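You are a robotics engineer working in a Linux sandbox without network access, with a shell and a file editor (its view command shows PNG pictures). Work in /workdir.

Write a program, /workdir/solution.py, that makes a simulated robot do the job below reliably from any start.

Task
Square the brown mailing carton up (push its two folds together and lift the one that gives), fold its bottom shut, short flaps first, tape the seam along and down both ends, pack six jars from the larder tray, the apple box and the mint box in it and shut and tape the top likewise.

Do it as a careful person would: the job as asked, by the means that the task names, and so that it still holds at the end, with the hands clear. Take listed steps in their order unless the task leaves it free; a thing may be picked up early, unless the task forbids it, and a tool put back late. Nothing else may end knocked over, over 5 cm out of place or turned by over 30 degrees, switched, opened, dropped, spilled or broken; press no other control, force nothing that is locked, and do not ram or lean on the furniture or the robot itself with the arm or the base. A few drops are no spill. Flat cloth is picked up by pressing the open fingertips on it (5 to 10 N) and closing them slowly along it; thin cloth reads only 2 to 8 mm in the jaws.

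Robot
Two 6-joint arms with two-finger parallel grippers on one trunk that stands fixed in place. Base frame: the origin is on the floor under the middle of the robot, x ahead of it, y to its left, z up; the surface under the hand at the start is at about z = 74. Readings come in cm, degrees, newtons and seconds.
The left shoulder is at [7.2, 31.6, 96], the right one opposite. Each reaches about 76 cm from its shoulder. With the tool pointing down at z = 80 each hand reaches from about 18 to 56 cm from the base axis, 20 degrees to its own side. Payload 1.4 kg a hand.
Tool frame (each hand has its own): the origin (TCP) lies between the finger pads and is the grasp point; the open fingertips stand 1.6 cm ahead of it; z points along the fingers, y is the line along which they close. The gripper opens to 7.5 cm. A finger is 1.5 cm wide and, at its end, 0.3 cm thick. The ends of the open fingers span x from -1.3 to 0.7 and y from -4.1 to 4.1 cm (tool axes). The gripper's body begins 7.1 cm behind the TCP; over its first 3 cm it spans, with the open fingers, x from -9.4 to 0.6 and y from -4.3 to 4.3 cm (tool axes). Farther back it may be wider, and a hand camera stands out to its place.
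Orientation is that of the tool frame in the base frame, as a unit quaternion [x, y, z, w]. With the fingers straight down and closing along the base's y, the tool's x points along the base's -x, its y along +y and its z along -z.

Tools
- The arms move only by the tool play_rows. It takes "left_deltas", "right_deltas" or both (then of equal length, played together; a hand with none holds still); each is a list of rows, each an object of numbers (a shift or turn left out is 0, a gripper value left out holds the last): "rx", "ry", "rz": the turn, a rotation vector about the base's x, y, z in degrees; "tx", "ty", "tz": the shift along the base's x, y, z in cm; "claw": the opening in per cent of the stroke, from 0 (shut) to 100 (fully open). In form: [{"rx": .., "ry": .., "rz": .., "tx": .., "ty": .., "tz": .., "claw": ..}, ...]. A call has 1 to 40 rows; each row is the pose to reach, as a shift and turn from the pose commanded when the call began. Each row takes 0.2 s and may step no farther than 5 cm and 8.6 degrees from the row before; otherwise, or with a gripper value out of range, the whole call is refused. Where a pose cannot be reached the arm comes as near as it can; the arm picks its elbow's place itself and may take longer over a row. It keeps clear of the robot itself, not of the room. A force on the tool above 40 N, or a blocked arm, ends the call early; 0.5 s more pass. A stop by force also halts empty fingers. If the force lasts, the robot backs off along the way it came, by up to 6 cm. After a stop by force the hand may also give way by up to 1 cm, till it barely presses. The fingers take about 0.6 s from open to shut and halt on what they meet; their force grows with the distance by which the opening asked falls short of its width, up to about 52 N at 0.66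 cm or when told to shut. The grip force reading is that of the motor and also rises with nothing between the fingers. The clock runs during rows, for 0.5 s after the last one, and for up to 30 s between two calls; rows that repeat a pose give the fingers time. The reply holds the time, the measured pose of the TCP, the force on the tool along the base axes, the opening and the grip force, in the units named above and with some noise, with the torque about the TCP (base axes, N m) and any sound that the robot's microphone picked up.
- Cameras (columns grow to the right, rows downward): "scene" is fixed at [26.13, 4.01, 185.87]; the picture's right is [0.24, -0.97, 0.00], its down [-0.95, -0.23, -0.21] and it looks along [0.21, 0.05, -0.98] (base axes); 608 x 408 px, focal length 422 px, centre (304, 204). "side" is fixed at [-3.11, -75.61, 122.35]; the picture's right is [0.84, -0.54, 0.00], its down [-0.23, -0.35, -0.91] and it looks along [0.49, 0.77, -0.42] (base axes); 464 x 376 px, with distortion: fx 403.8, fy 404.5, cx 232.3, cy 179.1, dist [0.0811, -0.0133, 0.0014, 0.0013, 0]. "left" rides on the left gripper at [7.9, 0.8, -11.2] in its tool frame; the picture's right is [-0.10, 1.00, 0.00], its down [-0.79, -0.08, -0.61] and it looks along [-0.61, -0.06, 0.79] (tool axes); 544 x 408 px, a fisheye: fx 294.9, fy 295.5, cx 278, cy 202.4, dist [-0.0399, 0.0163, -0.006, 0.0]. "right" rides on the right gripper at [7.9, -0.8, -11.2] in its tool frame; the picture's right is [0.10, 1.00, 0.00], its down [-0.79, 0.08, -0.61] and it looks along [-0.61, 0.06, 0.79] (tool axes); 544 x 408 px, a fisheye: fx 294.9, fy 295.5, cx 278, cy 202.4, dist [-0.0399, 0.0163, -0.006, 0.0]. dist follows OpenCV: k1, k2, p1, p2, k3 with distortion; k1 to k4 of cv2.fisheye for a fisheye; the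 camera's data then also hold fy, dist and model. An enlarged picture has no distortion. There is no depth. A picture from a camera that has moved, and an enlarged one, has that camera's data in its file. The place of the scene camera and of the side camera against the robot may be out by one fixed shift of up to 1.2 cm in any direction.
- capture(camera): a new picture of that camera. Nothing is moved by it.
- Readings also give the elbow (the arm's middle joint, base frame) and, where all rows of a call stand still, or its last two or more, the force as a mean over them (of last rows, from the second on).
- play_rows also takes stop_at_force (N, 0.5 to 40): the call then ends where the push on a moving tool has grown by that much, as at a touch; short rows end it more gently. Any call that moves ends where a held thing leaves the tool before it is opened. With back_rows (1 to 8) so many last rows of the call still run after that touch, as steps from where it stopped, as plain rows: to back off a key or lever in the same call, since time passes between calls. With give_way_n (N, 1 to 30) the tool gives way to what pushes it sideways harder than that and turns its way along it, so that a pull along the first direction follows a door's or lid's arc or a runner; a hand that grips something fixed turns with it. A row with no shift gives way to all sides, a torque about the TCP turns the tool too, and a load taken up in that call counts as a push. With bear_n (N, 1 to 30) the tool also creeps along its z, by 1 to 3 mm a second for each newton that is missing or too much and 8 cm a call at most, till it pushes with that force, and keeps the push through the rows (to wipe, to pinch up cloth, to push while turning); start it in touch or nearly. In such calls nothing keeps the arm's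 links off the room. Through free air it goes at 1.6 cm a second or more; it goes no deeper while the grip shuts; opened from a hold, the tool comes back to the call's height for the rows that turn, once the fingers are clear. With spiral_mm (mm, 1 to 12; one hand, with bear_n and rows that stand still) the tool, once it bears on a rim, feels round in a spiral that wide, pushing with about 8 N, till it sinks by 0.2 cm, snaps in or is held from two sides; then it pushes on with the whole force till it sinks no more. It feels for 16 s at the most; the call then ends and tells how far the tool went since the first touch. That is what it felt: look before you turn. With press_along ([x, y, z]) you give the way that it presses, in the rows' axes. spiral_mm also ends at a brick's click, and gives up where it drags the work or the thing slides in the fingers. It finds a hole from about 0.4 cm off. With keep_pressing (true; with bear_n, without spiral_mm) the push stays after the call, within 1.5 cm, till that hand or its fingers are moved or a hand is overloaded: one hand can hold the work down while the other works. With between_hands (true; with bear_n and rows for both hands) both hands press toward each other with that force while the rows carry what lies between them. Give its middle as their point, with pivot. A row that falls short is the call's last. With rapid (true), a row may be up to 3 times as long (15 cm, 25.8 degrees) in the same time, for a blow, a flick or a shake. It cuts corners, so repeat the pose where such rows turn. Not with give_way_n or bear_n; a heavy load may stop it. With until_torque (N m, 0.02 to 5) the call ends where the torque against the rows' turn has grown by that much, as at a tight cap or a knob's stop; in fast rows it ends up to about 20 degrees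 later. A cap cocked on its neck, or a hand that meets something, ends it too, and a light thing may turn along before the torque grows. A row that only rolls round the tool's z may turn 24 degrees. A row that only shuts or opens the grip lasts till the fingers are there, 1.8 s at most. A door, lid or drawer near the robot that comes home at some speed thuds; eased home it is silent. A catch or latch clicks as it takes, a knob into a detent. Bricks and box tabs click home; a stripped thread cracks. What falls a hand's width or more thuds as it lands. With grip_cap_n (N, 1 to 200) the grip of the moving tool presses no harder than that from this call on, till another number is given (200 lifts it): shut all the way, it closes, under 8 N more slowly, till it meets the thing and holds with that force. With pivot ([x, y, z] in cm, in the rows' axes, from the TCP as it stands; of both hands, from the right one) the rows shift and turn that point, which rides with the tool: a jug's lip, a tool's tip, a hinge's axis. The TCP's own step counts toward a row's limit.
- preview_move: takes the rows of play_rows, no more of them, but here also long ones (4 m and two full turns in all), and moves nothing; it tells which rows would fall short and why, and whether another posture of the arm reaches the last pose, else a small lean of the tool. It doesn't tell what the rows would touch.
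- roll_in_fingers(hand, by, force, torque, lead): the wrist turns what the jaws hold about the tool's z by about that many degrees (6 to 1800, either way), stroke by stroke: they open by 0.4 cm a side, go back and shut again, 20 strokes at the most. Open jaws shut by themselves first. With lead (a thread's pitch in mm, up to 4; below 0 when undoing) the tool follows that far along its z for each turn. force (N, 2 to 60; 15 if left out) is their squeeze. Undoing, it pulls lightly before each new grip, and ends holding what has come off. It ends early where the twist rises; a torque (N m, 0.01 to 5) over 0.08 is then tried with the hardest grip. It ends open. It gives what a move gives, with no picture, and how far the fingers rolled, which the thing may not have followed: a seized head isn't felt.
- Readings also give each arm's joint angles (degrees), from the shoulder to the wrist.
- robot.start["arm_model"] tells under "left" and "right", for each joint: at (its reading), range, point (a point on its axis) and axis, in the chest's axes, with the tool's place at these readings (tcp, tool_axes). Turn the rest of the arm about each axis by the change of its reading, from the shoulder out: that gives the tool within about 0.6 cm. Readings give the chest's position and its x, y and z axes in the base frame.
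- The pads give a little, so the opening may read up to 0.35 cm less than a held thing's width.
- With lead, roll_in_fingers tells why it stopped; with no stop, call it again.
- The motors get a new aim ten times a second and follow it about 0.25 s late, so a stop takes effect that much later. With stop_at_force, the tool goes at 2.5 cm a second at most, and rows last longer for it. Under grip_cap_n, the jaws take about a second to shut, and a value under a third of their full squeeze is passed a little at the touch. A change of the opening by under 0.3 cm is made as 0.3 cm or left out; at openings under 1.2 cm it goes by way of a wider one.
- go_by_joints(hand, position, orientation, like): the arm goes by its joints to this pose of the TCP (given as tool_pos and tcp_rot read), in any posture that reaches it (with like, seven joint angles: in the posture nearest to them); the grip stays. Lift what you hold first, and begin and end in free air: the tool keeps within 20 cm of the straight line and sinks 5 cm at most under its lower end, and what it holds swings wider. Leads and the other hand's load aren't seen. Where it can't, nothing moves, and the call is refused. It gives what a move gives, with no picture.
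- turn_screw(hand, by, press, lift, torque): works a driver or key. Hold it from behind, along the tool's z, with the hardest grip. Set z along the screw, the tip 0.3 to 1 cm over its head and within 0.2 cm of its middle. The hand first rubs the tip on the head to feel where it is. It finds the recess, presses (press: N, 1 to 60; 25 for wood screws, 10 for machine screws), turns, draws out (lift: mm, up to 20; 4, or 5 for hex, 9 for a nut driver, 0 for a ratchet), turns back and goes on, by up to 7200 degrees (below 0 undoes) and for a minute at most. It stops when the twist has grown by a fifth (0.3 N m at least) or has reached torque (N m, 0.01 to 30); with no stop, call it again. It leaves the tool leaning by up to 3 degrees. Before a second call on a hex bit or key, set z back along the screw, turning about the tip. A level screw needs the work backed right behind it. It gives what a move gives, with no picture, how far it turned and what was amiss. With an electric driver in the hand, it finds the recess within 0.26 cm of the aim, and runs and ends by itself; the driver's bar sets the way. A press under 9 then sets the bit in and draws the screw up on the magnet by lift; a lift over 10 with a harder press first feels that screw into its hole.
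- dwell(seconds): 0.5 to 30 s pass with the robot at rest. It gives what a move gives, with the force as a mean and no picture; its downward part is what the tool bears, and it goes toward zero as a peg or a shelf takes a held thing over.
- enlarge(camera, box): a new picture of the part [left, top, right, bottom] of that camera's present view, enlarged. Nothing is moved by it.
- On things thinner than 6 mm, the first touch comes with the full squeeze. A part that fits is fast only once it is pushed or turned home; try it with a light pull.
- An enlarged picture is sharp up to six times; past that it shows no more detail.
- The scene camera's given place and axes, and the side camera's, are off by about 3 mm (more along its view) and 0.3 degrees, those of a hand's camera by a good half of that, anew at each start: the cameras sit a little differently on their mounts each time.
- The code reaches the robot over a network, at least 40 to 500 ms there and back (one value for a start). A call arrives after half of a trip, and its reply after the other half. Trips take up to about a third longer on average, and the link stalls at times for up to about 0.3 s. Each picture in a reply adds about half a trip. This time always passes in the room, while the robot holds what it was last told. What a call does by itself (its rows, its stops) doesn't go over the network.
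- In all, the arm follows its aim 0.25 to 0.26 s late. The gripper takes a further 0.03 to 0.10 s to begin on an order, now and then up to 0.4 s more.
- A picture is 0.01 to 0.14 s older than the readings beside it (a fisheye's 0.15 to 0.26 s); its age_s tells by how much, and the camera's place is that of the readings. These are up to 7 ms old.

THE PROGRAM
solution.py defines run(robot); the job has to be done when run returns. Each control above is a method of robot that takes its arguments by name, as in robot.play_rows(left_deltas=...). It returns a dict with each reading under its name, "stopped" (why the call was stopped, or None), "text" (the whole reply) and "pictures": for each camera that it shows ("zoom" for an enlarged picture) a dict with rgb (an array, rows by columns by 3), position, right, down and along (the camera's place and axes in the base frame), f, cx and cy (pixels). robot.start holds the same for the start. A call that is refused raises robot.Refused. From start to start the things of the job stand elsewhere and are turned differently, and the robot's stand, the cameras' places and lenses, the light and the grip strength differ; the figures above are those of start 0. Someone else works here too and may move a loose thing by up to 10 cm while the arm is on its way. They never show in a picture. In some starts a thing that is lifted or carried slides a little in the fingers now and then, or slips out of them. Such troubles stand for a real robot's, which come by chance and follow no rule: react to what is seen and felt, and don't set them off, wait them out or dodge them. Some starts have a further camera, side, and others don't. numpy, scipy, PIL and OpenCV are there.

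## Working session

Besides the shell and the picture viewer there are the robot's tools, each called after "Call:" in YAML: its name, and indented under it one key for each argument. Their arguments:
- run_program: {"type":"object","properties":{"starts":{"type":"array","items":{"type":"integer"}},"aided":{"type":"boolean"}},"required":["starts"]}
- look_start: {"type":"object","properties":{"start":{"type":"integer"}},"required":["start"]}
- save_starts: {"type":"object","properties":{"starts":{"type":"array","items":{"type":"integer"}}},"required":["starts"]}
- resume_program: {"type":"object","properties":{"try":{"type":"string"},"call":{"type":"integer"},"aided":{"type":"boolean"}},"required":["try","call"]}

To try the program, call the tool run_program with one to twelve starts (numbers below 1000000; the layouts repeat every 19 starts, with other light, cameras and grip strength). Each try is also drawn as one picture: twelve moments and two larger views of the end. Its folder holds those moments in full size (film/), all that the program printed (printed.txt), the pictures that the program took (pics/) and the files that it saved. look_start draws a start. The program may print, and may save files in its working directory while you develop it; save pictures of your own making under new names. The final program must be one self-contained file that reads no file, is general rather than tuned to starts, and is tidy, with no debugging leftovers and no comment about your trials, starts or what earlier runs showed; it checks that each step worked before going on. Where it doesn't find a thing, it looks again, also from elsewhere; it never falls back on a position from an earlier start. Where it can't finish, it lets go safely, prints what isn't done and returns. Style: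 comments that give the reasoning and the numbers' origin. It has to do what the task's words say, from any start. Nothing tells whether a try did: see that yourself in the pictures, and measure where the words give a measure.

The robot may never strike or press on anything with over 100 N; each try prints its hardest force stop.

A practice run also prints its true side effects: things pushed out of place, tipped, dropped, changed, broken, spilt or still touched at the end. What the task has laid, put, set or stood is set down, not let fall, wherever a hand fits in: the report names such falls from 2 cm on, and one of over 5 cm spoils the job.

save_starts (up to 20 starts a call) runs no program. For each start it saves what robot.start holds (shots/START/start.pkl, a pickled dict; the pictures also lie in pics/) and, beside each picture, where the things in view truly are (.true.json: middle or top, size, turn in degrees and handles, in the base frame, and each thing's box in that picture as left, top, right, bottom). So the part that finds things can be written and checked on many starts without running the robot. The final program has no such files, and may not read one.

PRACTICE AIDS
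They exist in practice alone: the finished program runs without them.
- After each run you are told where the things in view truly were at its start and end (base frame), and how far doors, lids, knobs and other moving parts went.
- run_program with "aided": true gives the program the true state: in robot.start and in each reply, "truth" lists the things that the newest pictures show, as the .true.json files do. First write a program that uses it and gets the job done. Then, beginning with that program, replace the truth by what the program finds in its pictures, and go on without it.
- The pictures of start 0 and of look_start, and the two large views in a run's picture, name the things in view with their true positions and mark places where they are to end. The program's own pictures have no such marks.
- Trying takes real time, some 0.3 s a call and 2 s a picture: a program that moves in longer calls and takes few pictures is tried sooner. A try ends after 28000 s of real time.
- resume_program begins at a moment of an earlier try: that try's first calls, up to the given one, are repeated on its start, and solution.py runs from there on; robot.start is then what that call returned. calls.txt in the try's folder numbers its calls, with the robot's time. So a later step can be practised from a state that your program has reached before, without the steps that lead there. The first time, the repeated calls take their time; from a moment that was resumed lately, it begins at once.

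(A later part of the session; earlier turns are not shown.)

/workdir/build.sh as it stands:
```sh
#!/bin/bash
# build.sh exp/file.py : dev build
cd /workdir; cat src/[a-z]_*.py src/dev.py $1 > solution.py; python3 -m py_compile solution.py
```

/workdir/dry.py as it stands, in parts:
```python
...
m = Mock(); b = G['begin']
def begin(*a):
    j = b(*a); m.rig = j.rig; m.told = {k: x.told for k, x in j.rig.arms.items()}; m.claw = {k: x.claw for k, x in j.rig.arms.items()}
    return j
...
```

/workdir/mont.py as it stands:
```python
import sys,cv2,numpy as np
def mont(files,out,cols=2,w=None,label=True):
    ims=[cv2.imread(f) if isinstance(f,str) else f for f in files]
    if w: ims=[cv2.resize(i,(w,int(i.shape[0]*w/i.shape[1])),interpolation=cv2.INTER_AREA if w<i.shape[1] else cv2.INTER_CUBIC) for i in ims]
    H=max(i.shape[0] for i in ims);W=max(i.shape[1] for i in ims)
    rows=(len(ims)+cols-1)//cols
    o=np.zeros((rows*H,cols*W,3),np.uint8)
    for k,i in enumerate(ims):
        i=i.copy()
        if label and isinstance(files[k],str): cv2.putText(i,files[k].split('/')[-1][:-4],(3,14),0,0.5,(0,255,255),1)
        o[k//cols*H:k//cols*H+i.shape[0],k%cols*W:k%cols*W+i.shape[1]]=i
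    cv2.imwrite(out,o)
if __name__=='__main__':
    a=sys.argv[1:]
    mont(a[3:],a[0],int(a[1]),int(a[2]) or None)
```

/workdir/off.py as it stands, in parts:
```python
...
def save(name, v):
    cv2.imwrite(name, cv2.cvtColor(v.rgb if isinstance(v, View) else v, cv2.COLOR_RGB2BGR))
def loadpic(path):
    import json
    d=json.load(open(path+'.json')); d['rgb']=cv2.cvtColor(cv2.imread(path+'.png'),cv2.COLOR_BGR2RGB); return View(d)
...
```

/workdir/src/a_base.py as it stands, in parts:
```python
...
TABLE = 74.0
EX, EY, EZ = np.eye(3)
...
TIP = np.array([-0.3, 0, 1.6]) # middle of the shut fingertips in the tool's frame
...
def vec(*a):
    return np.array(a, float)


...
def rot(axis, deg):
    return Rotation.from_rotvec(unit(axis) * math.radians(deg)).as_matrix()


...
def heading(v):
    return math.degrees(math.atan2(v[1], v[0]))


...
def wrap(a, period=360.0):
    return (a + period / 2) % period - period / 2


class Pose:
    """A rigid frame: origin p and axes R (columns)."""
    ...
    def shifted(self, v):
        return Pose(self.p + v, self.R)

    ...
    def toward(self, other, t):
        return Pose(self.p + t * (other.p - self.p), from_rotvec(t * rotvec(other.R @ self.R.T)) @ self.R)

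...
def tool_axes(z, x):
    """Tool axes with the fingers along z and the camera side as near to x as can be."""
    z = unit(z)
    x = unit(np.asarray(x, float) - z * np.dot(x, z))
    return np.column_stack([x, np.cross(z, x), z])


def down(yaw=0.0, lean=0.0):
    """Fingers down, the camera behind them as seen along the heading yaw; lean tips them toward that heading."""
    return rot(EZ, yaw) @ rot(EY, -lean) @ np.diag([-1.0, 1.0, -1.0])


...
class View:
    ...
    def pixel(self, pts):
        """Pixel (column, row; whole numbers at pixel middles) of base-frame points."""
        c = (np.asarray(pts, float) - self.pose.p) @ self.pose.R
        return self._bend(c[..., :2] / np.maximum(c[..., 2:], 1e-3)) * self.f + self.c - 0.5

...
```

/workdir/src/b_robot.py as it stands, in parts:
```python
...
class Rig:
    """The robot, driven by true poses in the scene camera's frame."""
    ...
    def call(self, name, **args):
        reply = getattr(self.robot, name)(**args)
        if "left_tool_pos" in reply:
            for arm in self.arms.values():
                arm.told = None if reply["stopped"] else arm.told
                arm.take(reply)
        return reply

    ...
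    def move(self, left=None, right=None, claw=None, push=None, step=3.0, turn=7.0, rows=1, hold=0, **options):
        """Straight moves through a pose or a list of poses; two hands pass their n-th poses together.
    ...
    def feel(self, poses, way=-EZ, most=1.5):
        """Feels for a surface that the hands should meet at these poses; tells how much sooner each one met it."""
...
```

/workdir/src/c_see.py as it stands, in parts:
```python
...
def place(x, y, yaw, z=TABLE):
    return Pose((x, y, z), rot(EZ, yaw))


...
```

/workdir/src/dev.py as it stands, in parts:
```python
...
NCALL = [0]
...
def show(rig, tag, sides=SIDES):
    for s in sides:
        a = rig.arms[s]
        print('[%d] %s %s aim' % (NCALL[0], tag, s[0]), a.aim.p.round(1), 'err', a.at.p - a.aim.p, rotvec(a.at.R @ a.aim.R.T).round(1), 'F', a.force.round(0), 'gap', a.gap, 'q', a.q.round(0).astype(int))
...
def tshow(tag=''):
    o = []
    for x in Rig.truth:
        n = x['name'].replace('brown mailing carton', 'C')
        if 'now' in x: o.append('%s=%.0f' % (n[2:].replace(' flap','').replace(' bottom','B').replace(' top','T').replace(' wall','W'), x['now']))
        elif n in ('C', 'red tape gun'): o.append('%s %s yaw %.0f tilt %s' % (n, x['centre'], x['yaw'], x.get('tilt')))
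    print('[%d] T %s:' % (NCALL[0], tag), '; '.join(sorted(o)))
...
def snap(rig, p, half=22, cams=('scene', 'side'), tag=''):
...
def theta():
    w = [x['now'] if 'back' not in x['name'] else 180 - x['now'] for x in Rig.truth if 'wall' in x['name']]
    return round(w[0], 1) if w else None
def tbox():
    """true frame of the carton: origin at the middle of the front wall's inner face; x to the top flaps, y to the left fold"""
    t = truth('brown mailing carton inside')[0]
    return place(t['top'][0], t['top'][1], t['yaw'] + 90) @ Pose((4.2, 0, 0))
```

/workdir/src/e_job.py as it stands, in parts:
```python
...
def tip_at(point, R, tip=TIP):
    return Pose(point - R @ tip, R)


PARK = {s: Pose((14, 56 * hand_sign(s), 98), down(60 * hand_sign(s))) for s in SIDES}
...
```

Call:
resume_program:
  try: "006_start2"
  call: 34
  aided: true

```text
start 2: the program ran to its end; ended at 164 s after 57 calls; force stops 1, the hardest at 47 N; side effects: pc carton right is still touched; picture: runs/015_start2/film.png
truly, at the start (base frame, cm): brown mailing carton middle [42.4, 0.3, 74.2], turned -110.0 degrees; jar middle [57.4, 30.7, 77.7], turned -90.0 degrees; brown mailing carton inside top [38.4, 1.7, 81.8], turned -110.0 degrees; jar middle [57.4, 22.3, 77.7], turned -81.0 degrees; jar middle [49.5, 30.7, 77.7], turned -81.0 degrees; jar middle [49.5, 22.3, 77.7], turned -99.0 degrees; jar middle [41.6, 30.7, 77.7], turned -99.0 degrees; jar middle [41.6, 22.3, 77.7], turned -90.0 degrees; apple box middle [43.8, -51.8, 77.6], turned -102.0 degrees; mint box middle [56.1, -49.3, 77.6], turned -58.0 degrees; brown mailing carton back bottom flap middle [29.1, -10.8, 75.1], turned to 0.0 degrees (shut 90.0, open 0.0); brown mailing carton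 back wall middle [37.1, -13.8, 75.1], turned to 178.0 degrees (shut 90.0, open 0.0); brown mailing carton right bottom flap middle [28.2, -14.2, 74.4], turned to -0.0 degrees (shut 90.0, open 0.0); brown mailing carton right wall middle [35.9, -17.1, 74.4], turned to 2.0 degrees (shut 90.0, open 0.0); brown mailing carton back top flap middle [45.2, -16.8, 75.1], turned to 0.0 degrees (shut 90.0, open 0.0); brown mailing carton right top flap middle [43.6, -19.9, 74.4], turned to -0.0 degrees (shut 90.0, open 0.0)
truly, at the end (base frame, cm): brown mailing carton middle [30.9, -4.7, 74.2], turned -96.0 degrees; jar middle [57.4, 30.7, 77.7], turned -90.0 degrees; brown mailing carton inside top [26.6, -4.3, 81.9], turned -96.0 degrees; jar middle [57.4, 22.3, 77.7], turned -81.0 degrees; jar middle [49.5, 30.7, 77.7], turned -81.0 degrees; jar middle [49.5, 22.3, 77.7], turned -99.0 degrees; jar middle [41.6, 30.7, 77.7], turned -99.0 degrees; jar middle [41.6, 22.3, 77.7], turned -90.0 degrees; apple box middle [43.8, -51.8, 77.6], turned -102.0 degrees; mint box middle [56.1, -49.3, 77.6], turned -58.0 degrees; brown mailing carton left wall middle [32.1, 7.0, 81.9], turned to 94.6 degrees (shut 90.0, open 0.0); brown mailing carton left bottom flap middle [23.9, 7.9, 81.8], turned to 0.0 degrees (shut 90.0, open 0.0); brown mailing carton back wall middle [30.9, -3.5, 89.5], turned to 85.4 degrees (shut 90.0, open 0.0); brown mailing carton right wall middle [29.6, -15.2, 81.9], turned to 94.6 degrees (shut 90.0, open 0.0); brown mailing carton back bottom flap middle [22.3, -2.5, 89.5], turned to 0.0 degrees (shut 90.0, open 0.0); brown mailing carton left top flap middle [40.3, 6.0, 82.0], turned to 1.0 degrees (shut 90.0, open 0.0)
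truly, parts that move: brown mailing carton back bottom flap turns from 90 (shut) to 0 (open) degrees: 0 at the start, 0 to 0 on the way, 0 at the end; brown mailing carton back wall turns from 90 (shut) to 0 (open) degrees: 178 at the start, 45 to 178 on the way, 85.4 at the end; brown mailing carton right bottom flap turns from 90 (shut) to 0 (open) degrees: -0 at the start, -0 to -0 on the way, -0 at the end; brown mailing carton right wall turns from 90 (shut) to 0 (open) degrees: 2 at the start, 2 to 135 on the way, 94.6 at the end; brown mailing carton back top flap turns from 90 (shut) to 0 (open) degrees: 0 at the start, 0 to 0 on the way, 0 at the end; brown mailing carton right top flap turns from 90 (shut) to 0 (open) degrees: -0 at the start, -0 to -0 on the way, -0 at the end; brown mailing carton left wall turns from 90 (shut) to 0 (open) degrees: 2 at the start, 2 to 135 on the way, 94.6 at the end; brown mailing carton left bottom flap turns from 90 (shut) to 0 (open) degrees: 0 at the start, 0 to 0 on the way, 0 at the end
(-0.3558602166284004)}
52 6 l [18.4  0.4] F [ 6. -0.] r [-18.3   0.8] F [-6.  1.] 2.0 74.4
53 6 l [18.4  0.4] F [7. 0.] r [-18.3   2.7] F [-6. -1.] 2.0 75.5
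54 10 l [18.3  0.5] F [12. -0.] r [-18.1   2.9] F [-11.   2.] 10.0 74.4
55 16 l [18.3  0.5] F [12. -1.] r [-17.9   4.3] F [-12.   0.] 15.3 74.4
56 24 l [18.3  0.5] F [11. -1.] r [-17.3   6.2] F [-9.  1.] 23.2 74.4
57 35 l [18.2  0.5] F [ 6. -2.] r [-15.9   8.7] F [-6.  0.] 34.3 74.5
58 50 l [18.3  0.5] F [ 5. -1.] r [-13.3  11.6] F [-4. -0.] 49.2 74.6
59 70 l [18.5  0.4] F [ 4. -2.] r [-8.7 14.3] F [-3.  3.] 69.3 74.5
60 90 l [18.5  0.4] F [ 1. -1.] r [-3.2 15.4] F [-3.  2.] 90.8 74.6
CHECKPOINT b call 61 time 102.5
62 90 l [18.5  0.4] F [ 2. -1.] r [-3.2 15.4] F [-3.  1.] 90.8 74.6
[63] T : C [31.8, -2.8, 74.3] yaw -93 tilt 1; backB=0; backW=89; leftB=0; leftT=0; leftW=91; rightW=91
64  back 75 l [18.5  0.4] F [ 1. -2.] r [-7.5 14.8] F [-0.  1.] 74.6 74.5
65  back 60 l [18.4  0.4] F [ 1. -1.] r [-11.1  13.2] F [-1.  0.] 59.9 74.5
66  back 45 l [18.4  0.4] F [1. 0.] r [-14.2  10.8] F [-1.  1.] 44.9 74.4
67  back 30 l [18.3  0.4] F [ 0. -0.] r [-16.6   7.8] F [-0.  1.] 30.0 74.4
68  back 15 l [18.3  0.5] F [0. 0.] r [-18.    4.3] F [-0.  3.] 15.6 74.6
72 115 l [18.4  0.5] F [ 3. -1.] r [ 2.4 14.1] F [-2.  5.] 115.7 74.8
[73] T : C [31.5, -3.5, 74.4] yaw -94 tilt 1; backB=0; backW=64; leftB=0; leftT=1; leftW=116; rightW=116
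74  back 100 l [18.3  0.6] F [ 1. -0.] r [-0.7 15.1] F [0. 1.] 103.0 74.3
75  back 85 l [18.3  0.6] F [-0. -1.] r [-4.5 15.4] F [0. 2.] 88.3 74.3
76  back 70 l [18.3  0.6] F [1. 0.] r [-8.6 14.6] F [-2.  7.] 71.9 74.4
77  back 55 l [18.3  0.6] F [ 0. -0.] r [-12.3  12.5] F [0. 2.] 54.9 74.4
78  back 40 l [18.3  0.6] F [ 0. -1.] r [-15.1  10.1] F [-0.  2.] 40.5 74.4
79  back 25 l [18.3  0.6] F [ 0. -0.] r [-17.2   6.6] F [1. 3.] 25.0 74.4
80  back 10 l [18.3  0.6] F [0. 0.] r [-18.4   2.9] F [0. 1.] 10.1 74.4
  [84] play_rows STOPPED: stopped in row 16 (right hand): the force on the tool passed its limit at 47 N (the readin
84 135 l [18.7  0.5] F [ 4. -1.] r [ 4.2 11.8] F [-6. 12.] 135.0 76.0
[85] T : C [30.8, -5.4, 75.0] yaw -97 tilt 4; backB=0; backW=45; leftB=0; leftT=1; leftW=135; rightW=135
86  back 120 l [18.7  0.5] F [2. 0.] r [ 3.7 12.6] F [-0.  0.] 130.3 75.5
87  back 105 l [18.6  0.5] F [1. 0.] r [ 0.8 14.3] F [-0. -1.] 114.1 74.3
88  back 90 l [18.6  0.5] F [-1. -1.] r [-2.6 15.1] F [1. 3.] 100.8 74.3
89  back 75 l [18.6  0.5] F [ 0. -1.] r [-5.8 15.2] F [-1. 14.] 88.8 74.4
```

```bash
cd /workdir && cat > exp/e11.py <<'EOF'
def run(robot):
    job=begin(robot,'015_start2','b'); rig=job.rig
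    def R(F,th,gap=0,lean=35):
        u=vec(0,-math.cos(math.radians(th/2)),math.sin(math.radians(th/2)))
        c=vec(-2,-11-15*math.cos(math.radians(th)),0.2+15*math.sin(math.radians(th)))+gap*u
        return F@tip_at(c,rot(EX,lean)@down(0),rig.right.contact)
    for top in (90,105,120,132):
        F=tbox().shifted(job.off); th=theta()
        if top>90:
            rig.move(right=[R(F,th,3),R(F,th,0)],step=2)
            rig.move(right=[R(F,t,0) for t in np.arange(th,top+1,4)],step=1.2); print('top',theta(),rig.right.force)
            rig.move(right=R(F,top-15,2.5),push=0,step=1); print(theta())
        rig.move(right=rig.right.aim.shifted(vec(0,-12,3)),push=0,step=1.5); print('released from',top,theta())
        rig.call('dwell',seconds=4); print(NCALL[0],' later',theta(),rig.left.force)
    rig.move(left=rig.left.aim.shifted(vec(0,3,4))); print(NCALL[0],theta())
    snap(rig,F(0,5,7),cams=('side',))
EOF
./build.sh exp/e11.py; python3 dry.py
```

```text
dry time 46
```

Call:
resume_program:
  try: "015_start2"
  call: 61
  aided: true

```text
start 2: the program ran to its end; ended at 161 s after 19 calls; force stops 1, the hardest at 47 N; side effects: none; picture: runs/016_start2/film.png
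truly, at the start (base frame, cm): brown mailing carton middle [42.4, 0.3, 74.2], turned -110.0 degrees; jar middle [57.4, 30.7, 77.7], turned -90.0 degrees; brown mailing carton inside top [38.4, 1.7, 81.8], turned -110.0 degrees; jar middle [57.4, 22.3, 77.7], turned -81.0 degrees; jar middle [49.5, 30.7, 77.7], turned -81.0 degrees; jar middle [49.5, 22.3, 77.7], turned -99.0 degrees; jar middle [41.6, 30.7, 77.7], turned -99.0 degrees; jar middle [41.6, 22.3, 77.7], turned -90.0 degrees; apple box middle [43.8, -51.8, 77.6], turned -102.0 degrees; mint box middle [56.1, -49.3, 77.6], turned -58.0 degrees; brown mailing carton back bottom flap middle [29.1, -10.8, 75.1], turned to 0.0 degrees (shut 90.0, open 0.0); brown mailing carton back wall middle [37.1, -13.8, 75.1], turned to 178.0 degrees (shut 90.0, open 0.0); brown mailing carton right bottom flap middle [28.2, -14.2, 74.4], turned to -0.0 degrees (shut 90.0, open 0.0); brown mailing carton right wall middle [35.9, -17.1, 74.4], turned to 2.0 degrees (shut 90.0, open 0.0); brown mailing carton back top flap middle [45.2, -16.8, 75.1], turned to 0.0 degrees (shut 90.0, open 0.0); brown mailing carton right top flap middle [43.6, -19.9, 74.4], turned to -0.0 degrees (shut 90.0, open 0.0)
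truly, at the end (base frame, cm): brown mailing carton middle [30.8, -5.2, 74.2], turned -99.0 degrees; jar middle [57.4, 30.7, 77.7], turned -90.0 degrees; brown mailing carton inside top [26.6, -4.6, 81.8], turned -99.0 degrees; jar middle [57.4, 22.3, 77.7], turned -81.0 degrees; jar middle [49.5, 30.7, 77.7], turned -81.0 degrees; jar middle [49.5, 22.3, 77.7], turned -99.0 degrees; jar middle [41.6, 30.7, 77.7], turned -99.0 degrees; jar middle [41.6, 22.3, 77.7], turned -90.0 degrees; apple box middle [43.8, -51.8, 77.6], turned -102.0 degrees; mint box middle [56.1, -49.3, 77.6], turned -58.0 degrees; brown mailing carton left wall middle [32.3, 4.9, 81.8], turned to 83.0 degrees (shut 90.0, open 0.0); brown mailing carton left bottom flap middle [24.2, 6.1, 81.8], turned to -0.0 degrees (shut 90.0, open 0.0); brown mailing carton left top flap middle [40.4, 3.6, 81.8], turned to 1.3 degrees (shut 90.0, open 0.0); brown mailing carton right wall middle [29.0, -17.2, 81.8], turned to 83.0 degrees (shut 90.0, open 0.0); brown mailing carton back wall middle [30.5, -7.0, 89.4], turned to 97.0 degrees (shut 90.0, open 0.0); brown mailing carton right bottom flap middle [20.8, -16.0, 81.8], turned to -0.0 degrees (shut 90.0, open 0.0)
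truly, parts that move: brown mailing carton back bottom flap turns from 90 (shut) to 0 (open) degrees: 0 at the start, 0 to 0 on the way, 0 at the end; brown mailing carton back wall turns from 90 (shut) to 0 (open) degrees: 178 at the start, 45 to 178 on the way, 97 at the end; brown mailing carton right bottom flap turns from 90 (shut) to 0 (open) degrees: -0 at the start, -0 to -0 on the way, -0 at the end; brown mailing carton right wall turns from 90 (shut) to 0 (open) degrees: 2 at the start, 2 to 135 on the way, 83 at the end; brown mailing carton back top flap turns from 90 (shut) to 0 (open) degrees: 0 at the start, 0 to 0 on the way, 0 at the end; brown mailing carton right top flap turns from 90 (shut) to 0 (open) degrees: -0 at the start, -0 to -0 on the way, -0 at the end; brown mailing carton left wall turns from 90 (shut) to 0 (open) degrees: 2 at the start, 2 to 135 on the way, 83 at the end; brown mailing carton left bottom flap turns from 90 (shut) to 0 (open) degrees: 0 at the start, 0 to 0 on the way, -0 at the end
released from 90 35.2
63  later 35.2 [ 0.4 -0.5 -1.2]
top 110.5 [-1.3 -3.   1.7]
47.7
released from 105 47.7
68  later 47.7 [ 1.1 -0.3 -0.5]
top 135.0 [-1.5 -8.8  4.2]
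78.1
released from 120 76.0
73  later 76.0 [0.3 0.5 0. ]
  [75] play_rows STOPPED: stopped in row 15 (right hand): the force on the tool passed its limit at 47 N (the readin
top 134.4 [ 1.  -2.2  3.1]
104.2
released from 132 83.0
78  later 83.0 [0.9 0.2 0.4]
79 83.0
[80] T : C [30.8, -5.2, 74.2] yaw -99 tilt 0; backW=97; leftB=-0; leftT=1; leftW=83; rightB=-0; rightW=83
```

```bash
cd /workdir
cat > exp/e12.py <<'EOF'
def run(robot):
    job=begin(robot,'015_start2','b',at=('016_start2',80)); rig=job.rig
    rig.right.contact=rig.left.contact=TIP
    rig.move(left=[rig.left.aim.shifted(14*EZ),PARK['left']])
    F=tbox().shifted(job.off); th0=theta()
    def top(F,th,up=0): return F@tip_at(vec(0,-4-15*math.cos(math.radians(th)),0.7+15*math.sin(math.radians(th))+up),down(0))
    rig.move(right=[top(F,th0,4),top(F,th0,0.7)],claw=80)
    dz=rig.feel({'right':top(F,th0)}); print(dz,theta()); dz=dz['right']
    rig.move(right=top(F,th0,dz),push=-6*EZ+2.5*F.R[:,1],rows=2)
    rig.move(right=[top(F,t,dz) for t in np.arange(th0,112,4)],step=1); print(theta(),rig.right.force)
    rig.move(right=[top(F,t,dz) for t in np.arange(112,135,3.6)],push=-3*EZ+1*F.R[:,1],step=1); print(theta(),rig.right.force)
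    G=place(46,-4,0)
    rig.move(right=top(G,134,dz),push=-4*EZ+2*EX,step=1); print(theta(),rig.right.force)
    rig.call('dwell',seconds=10); tshow()
    for t in (120,105,95,85,75):
        rig.move(right=top(G,t,dz+(1.5 if t<=95 else 0)),push=0,step=0.7); print(t,theta())
    rig.move(right=top(G,75,4)); print(NCALL[0],'rest',theta())
    F=tbox().shifted(job.off); th=theta()
    # A: box frame x long, y wide, z to the top flaps
    box=F@Pose((0,-7.5*math.cos(math.radians(th))*2,7.85),np.column_stack([EY,EZ,EX]))
    g=35
    hold=Pose((0,7.68,-4.8-7.5+2.0),tool_axes(rot(EY,g)@EZ,-EX))
    grip=box@hold
    back=grip.shifted(-6*F.R[:,0])
    rig.move(right=[Pose(back.p+vec(0,-6,8),back.toward(rig.right.aim,.5).R),back],claw=70); show(rig,'pre',['right'])
    rig.move(right=grip,step=1.5); snap(rig,box.p,cams=('side',))
    rig.move(right=grip,claw=0,hold=3,grip_cap_n=20); show(rig,'grip',['right'])
    end=Pose((44,-4,TABLE+12.3),rot(EZ,20)@np.diag([1.,-1,-1]))
    corners=np.array([[x,y,z] for x in (-11,11) for y in (-7.85,7.85) for z in (-12.3,12.3)])
    path=[]
    for t in np.linspace(0,1,13):
        b=Pose(box.p+t*(end.p-box.p),rot(EZ,t*wrap(20-heading(box.R[:,0])))@rot(box.R[:,0],90*t)@box.R)
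        b.p[2]+=TABLE+2.0-b(corners)[:,2].min(); path.append(b@hold)
    print(b.R,end.R)
    rig.move(right=path[:7],step=1.5,turn=5); snap(rig,box.p+5*EZ,cams=('side',))
    rig.move(right=path[7:],step=1.5,turn=5); snap(rig,box.p+5*EZ,cams=('side',))
    rig.move(right=end@hold,step=0.5); show(rig,'down',['right'])
    rig.move(right=end@hold,claw=50,hold=2,grip_cap_n=200); rig.move(right=(end@hold).shifted(4.5*EZ-2*EX)); rig.move(right=Pose((22,-35,100),down(20)))
    snap(rig,end.p)
    print([t for t in Rig.truth if t['name'].endswith(('carton','inside'))])
EOF
./build.sh exp/e12.py; python3 dry.py
```

```text
dry time 0Traceback (most recent call last):
  File "/workdir/dry.py", line 41, in <module>
    with contextlib.redirect_stdout(buf): G['run'](m)
                                          ~~~~~~~~^^^
  File "/workdir/solution.py", line 767, in run
    job=begin(robot,'015_start2','b',at=('016_start2',80)); rig=job.rig
TypeError: begin() got an unexpected keyword argument 'at'
```

```bash
cd /workdir && sed -i 's/def begin(\*a):/def begin(*a, **k):/; s/j = b(\*a);/j = b(*a, **k);/' dry.py && python3 dry.py
```

```text
  [87] LIMIT right room -24.7 at row 13/14 [45.7   2.42 86.89] [37. 74. 14. 86. 91. 39.]
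  [89] LIMIT right room -22.9 at row 0/6 [45.7   1.93 87.25] [37. 73. 14. 87. 91. 38.]
  [90] LIMIT right room -12.7 at row 0/6 [45.7  -1.1  89.34] [34. 70. 14. 92. 89. 35.]
  [95] LIMIT right room -0.6 at row 20/21 [15.   -4.24 89.53] [115.  34. 159. -85. 178. -66.]
  [96] LIMIT right room -34.7 at row 3/4 [20.93 -5.18 89.53] [ 101.   46.  164. -123.  164.  -87.]
  [98] LIMIT right room -34.7 at row 0/4 [20.93 -5.18 89.53] [ 101.   46.  164. -123.  164.  -87.]
  [99] LIMIT right room -31.5 at row 0/18 [20.93 -5.18 90.53] [ 101.   42.  165. -119.  164.  -87.]
dry time 61
```

```bash
cd /workdir && cat > k.py <<'EOF'
exec(open('off.py').read())
ims=[]
for s in (2,8):
  for c in ('scene','side'):
    try: v=loadpic(f'shots/{s}/pics/000_{c}')
    except Exception as e: continue
    im=(255*(v.rgb/255)**.6).astype(np.uint8); im=cv2.resize(im,None,fx=1.5,fy=1.5)
    for x,z,col in ((13,89,(255,0,0)),(16,84,(0,255,0)),(13,79,(0,255,255))):
        P=np.array([[x,y,z] for y in np.arange(-50,51,5.)])
        for p in v.pixel(P): cv2.circle(im,tuple(((p+.5)*1.5).astype(int).tolist()),2,col,-1)
    save(f'/tmp/b{s}{c}.png',im); print(s,c,v.pose.p)
EOF
python3 k.py; python3 mont.py v.png 2 800 /tmp/b*.png
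```

```text
2 scene [ 24.21   7.31 190.02]
2 side [  21.99 -100.48  116.85]
8 scene [ 65.1   27.61 213.12]
8 side [  12.44 -100.49  113.07]
```

View /workdir/v.png

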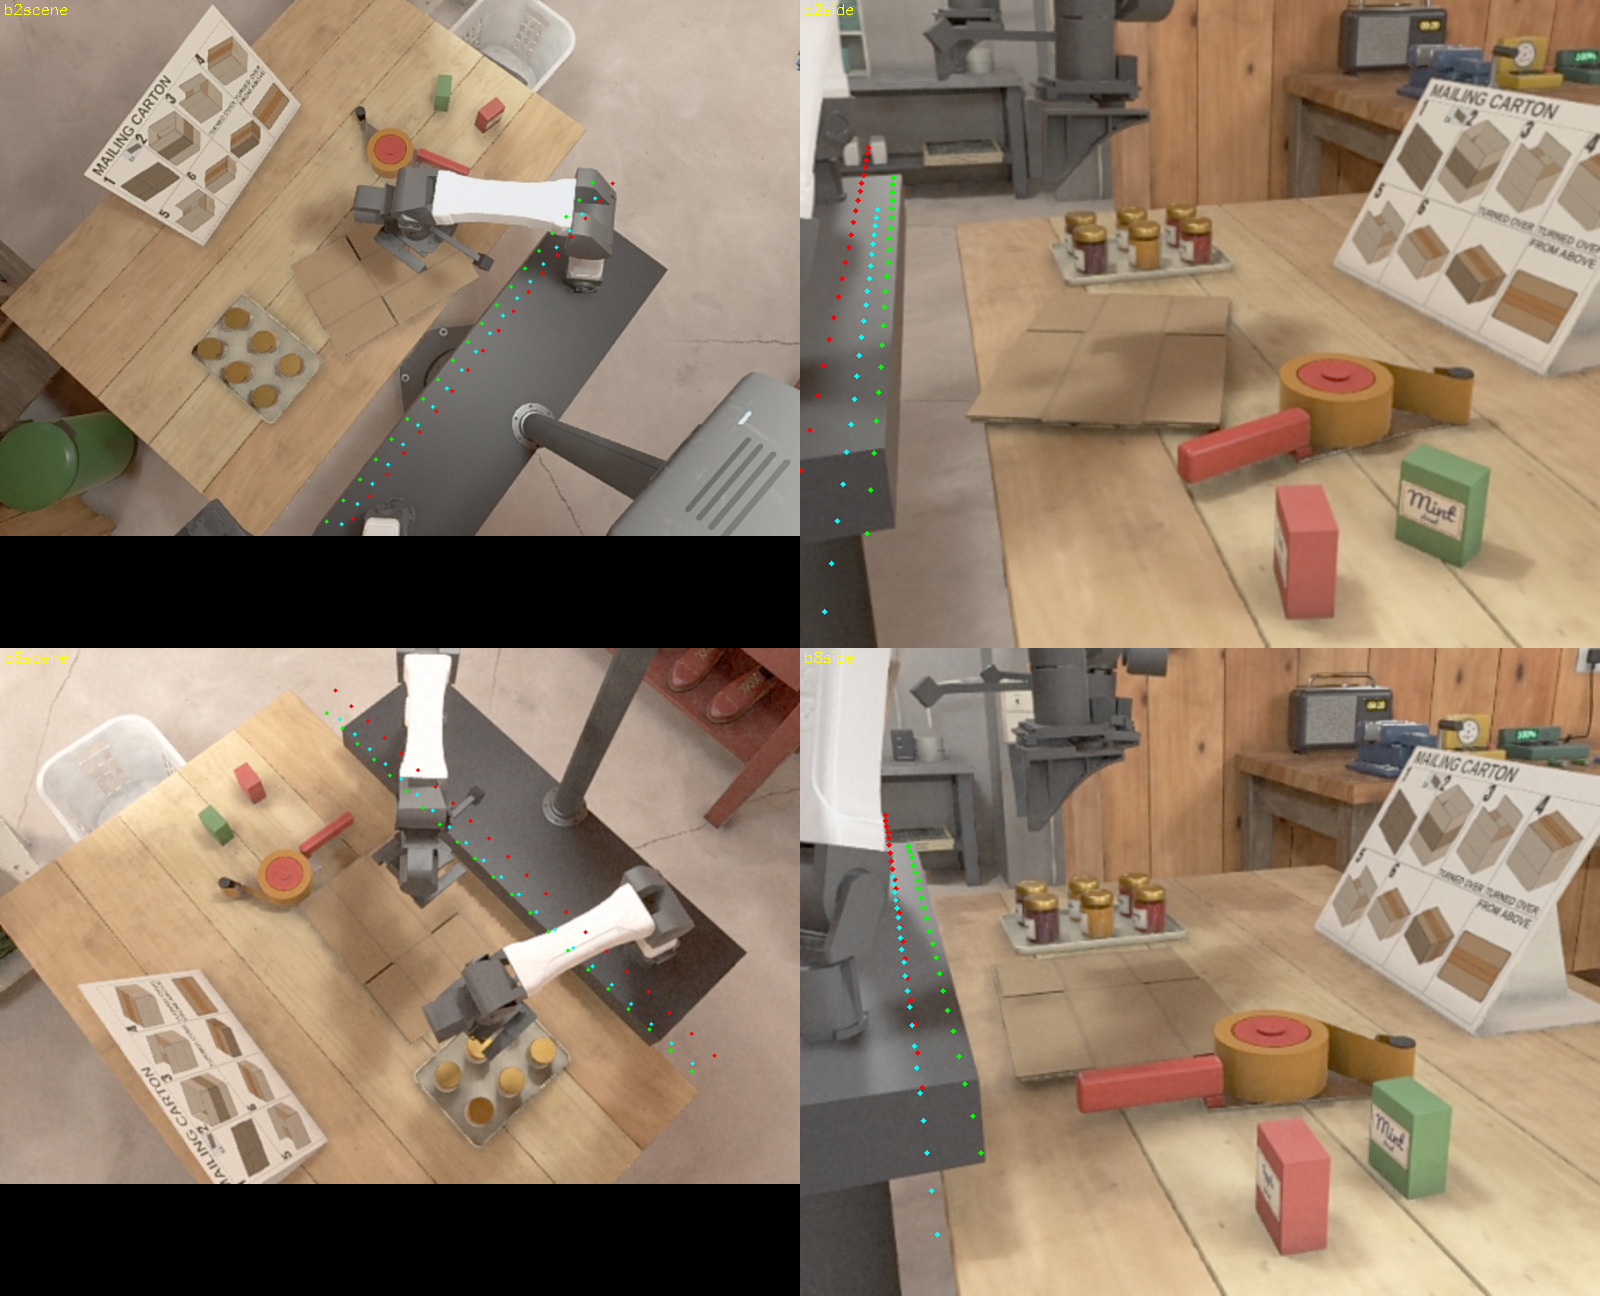

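```bash
cd /workdir && ls -la . src exp && wc -l src/* exp/*
```

```text
.:
total 11436
drwxr-xr-x  9 agent agent    4096 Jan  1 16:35 .
drwxr-xr-x 22 root  root     4096 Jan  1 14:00 ..
drwxr-xr-x  2 agent agent    4096 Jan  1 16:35 __pycache__
-rwxr-xr-x  1 agent agent     142 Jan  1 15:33 build.sh
-rw-r--r--  1 agent agent    2348 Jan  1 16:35 dry.py
drwxr-xr-x  2 agent agent    4096 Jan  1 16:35 exp
-rw-r--r--  1 agent agent    1659 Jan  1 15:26 fit.py
-rw-r--r--  1 agent agent    1394 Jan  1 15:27 fit2.py
-rw-r--r--  1 agent agent     532 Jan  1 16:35 k.py
-rwxr-xr-x  1 agent agent     217 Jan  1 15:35 last.sh
-rw-r--r--  1 agent agent 1643023 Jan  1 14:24 m0.png
-rw-r--r--  1 agent agent 1627615 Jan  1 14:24 m12.png
-rw-r--r--  1 agent agent 1235168 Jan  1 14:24 m16.png
-rw-r--r--  1 agent agent 1725515 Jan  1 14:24 m4.png
-rw-r--r--  1 agent agent 1631085 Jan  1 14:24 m8.png
-rw-r--r--  1 agent agent     781 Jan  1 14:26 mont.py
-rw-r--r--  1 agent agent    1499 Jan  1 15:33 off.py
drwxr-xr-x  2 agent agent    4096 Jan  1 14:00 pics
-rw-r--r--  1 agent agent    4109 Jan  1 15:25 reg.py
-rw-r--r--  1 agent agent   28040 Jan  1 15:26 reg12.pkl
-rw-r--r--  1 agent agent   28039 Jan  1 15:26 reg18.pkl
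-rw-r--r--  1 agent agent     882 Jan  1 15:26 reg2.py
-rw-r--r--  1 agent agent   28040 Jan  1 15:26 reg6.pkl
drwxr-xr-x 26 agent agent    4096 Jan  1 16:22 runs
drwxr-xr-x 21 agent agent    4096 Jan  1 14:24 shots
-rw-r--r--  1 agent agent   38166 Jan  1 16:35 solution.py
drwxr-xr-x  2 agent agent    4096 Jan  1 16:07 src
drwxr-xr-x  3 agent agent    4096 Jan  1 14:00 start0
-rw-r--r--  1 agent agent 2403285 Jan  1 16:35 v.png
-rw-r--r--  1 agent agent 1212918 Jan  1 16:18 v2.png

exp:
total 56
drwxr-xr-x 2 agent agent 4096 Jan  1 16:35 .
drwxr-xr-x 9 agent agent 4096 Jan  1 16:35 ..
-rw-r--r-- 1 agent agent 1489 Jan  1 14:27 e1.py
-rw-r--r-- 1 agent agent 2709 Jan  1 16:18 e10.py
-rw-r--r-- 1 agent agent  990 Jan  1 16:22 e11.py
-rw-r--r-- 1 agent agent 2583 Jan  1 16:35 e12.py
-rw-r--r-- 1 agent agent 1319 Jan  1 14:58 e2.py
-rw-r--r-- 1 agent agent  363 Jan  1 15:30 e3.py
-rw-r--r-- 1 agent agent 1093 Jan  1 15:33 e4.py
-rw-r--r-- 1 agent agent 1774 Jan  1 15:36 e5.py
-rw-r--r-- 1 agent agent 1922 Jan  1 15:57 e6.py
-rw-r--r-- 1 agent agent 2017 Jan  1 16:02 e7.py
-rw-r--r-- 1 agent agent 2025 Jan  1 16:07 e8.py
-rw-r--r-- 1 agent agent 2865 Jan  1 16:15 e9.py

src:
total 56
drwxr-xr-x 2 agent agent 4096 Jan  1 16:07 .
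drwxr-xr-x 9 agent agent 4096 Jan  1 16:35 ..
-rw-r--r-- 1 agent agent 7498 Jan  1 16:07 a_base.py
-rw-r--r-- 1 agent agent 9881 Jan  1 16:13 b_robot.py
-rw-r--r-- 1 agent agent 5199 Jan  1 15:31 c_see.py
-rw-r--r-- 1 agent agent 6323 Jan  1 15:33 d_calib.py
-rw-r--r-- 1 agent agent 5874 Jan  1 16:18 dev.py
-rw-r--r-- 1 agent agent  808 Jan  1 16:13 e_job.py
  207 src/a_base.py
  193 src/b_robot.py
  116 src/c_see.py
  112 src/d_calib.py
  111 src/dev.py
   26 src/e_job.py
   31 exp/e1.py
   47 exp/e10.py
   16 exp/e11.py
   40 exp/e12.py
   27 exp/e2.py
    7 exp/e3.py
   24 exp/e4.py
   30 exp/e5.py
   33 exp/e6.py
   34 exp/e7.py
   32 exp/e8.py
   51 exp/e9.py
 1137 total
```

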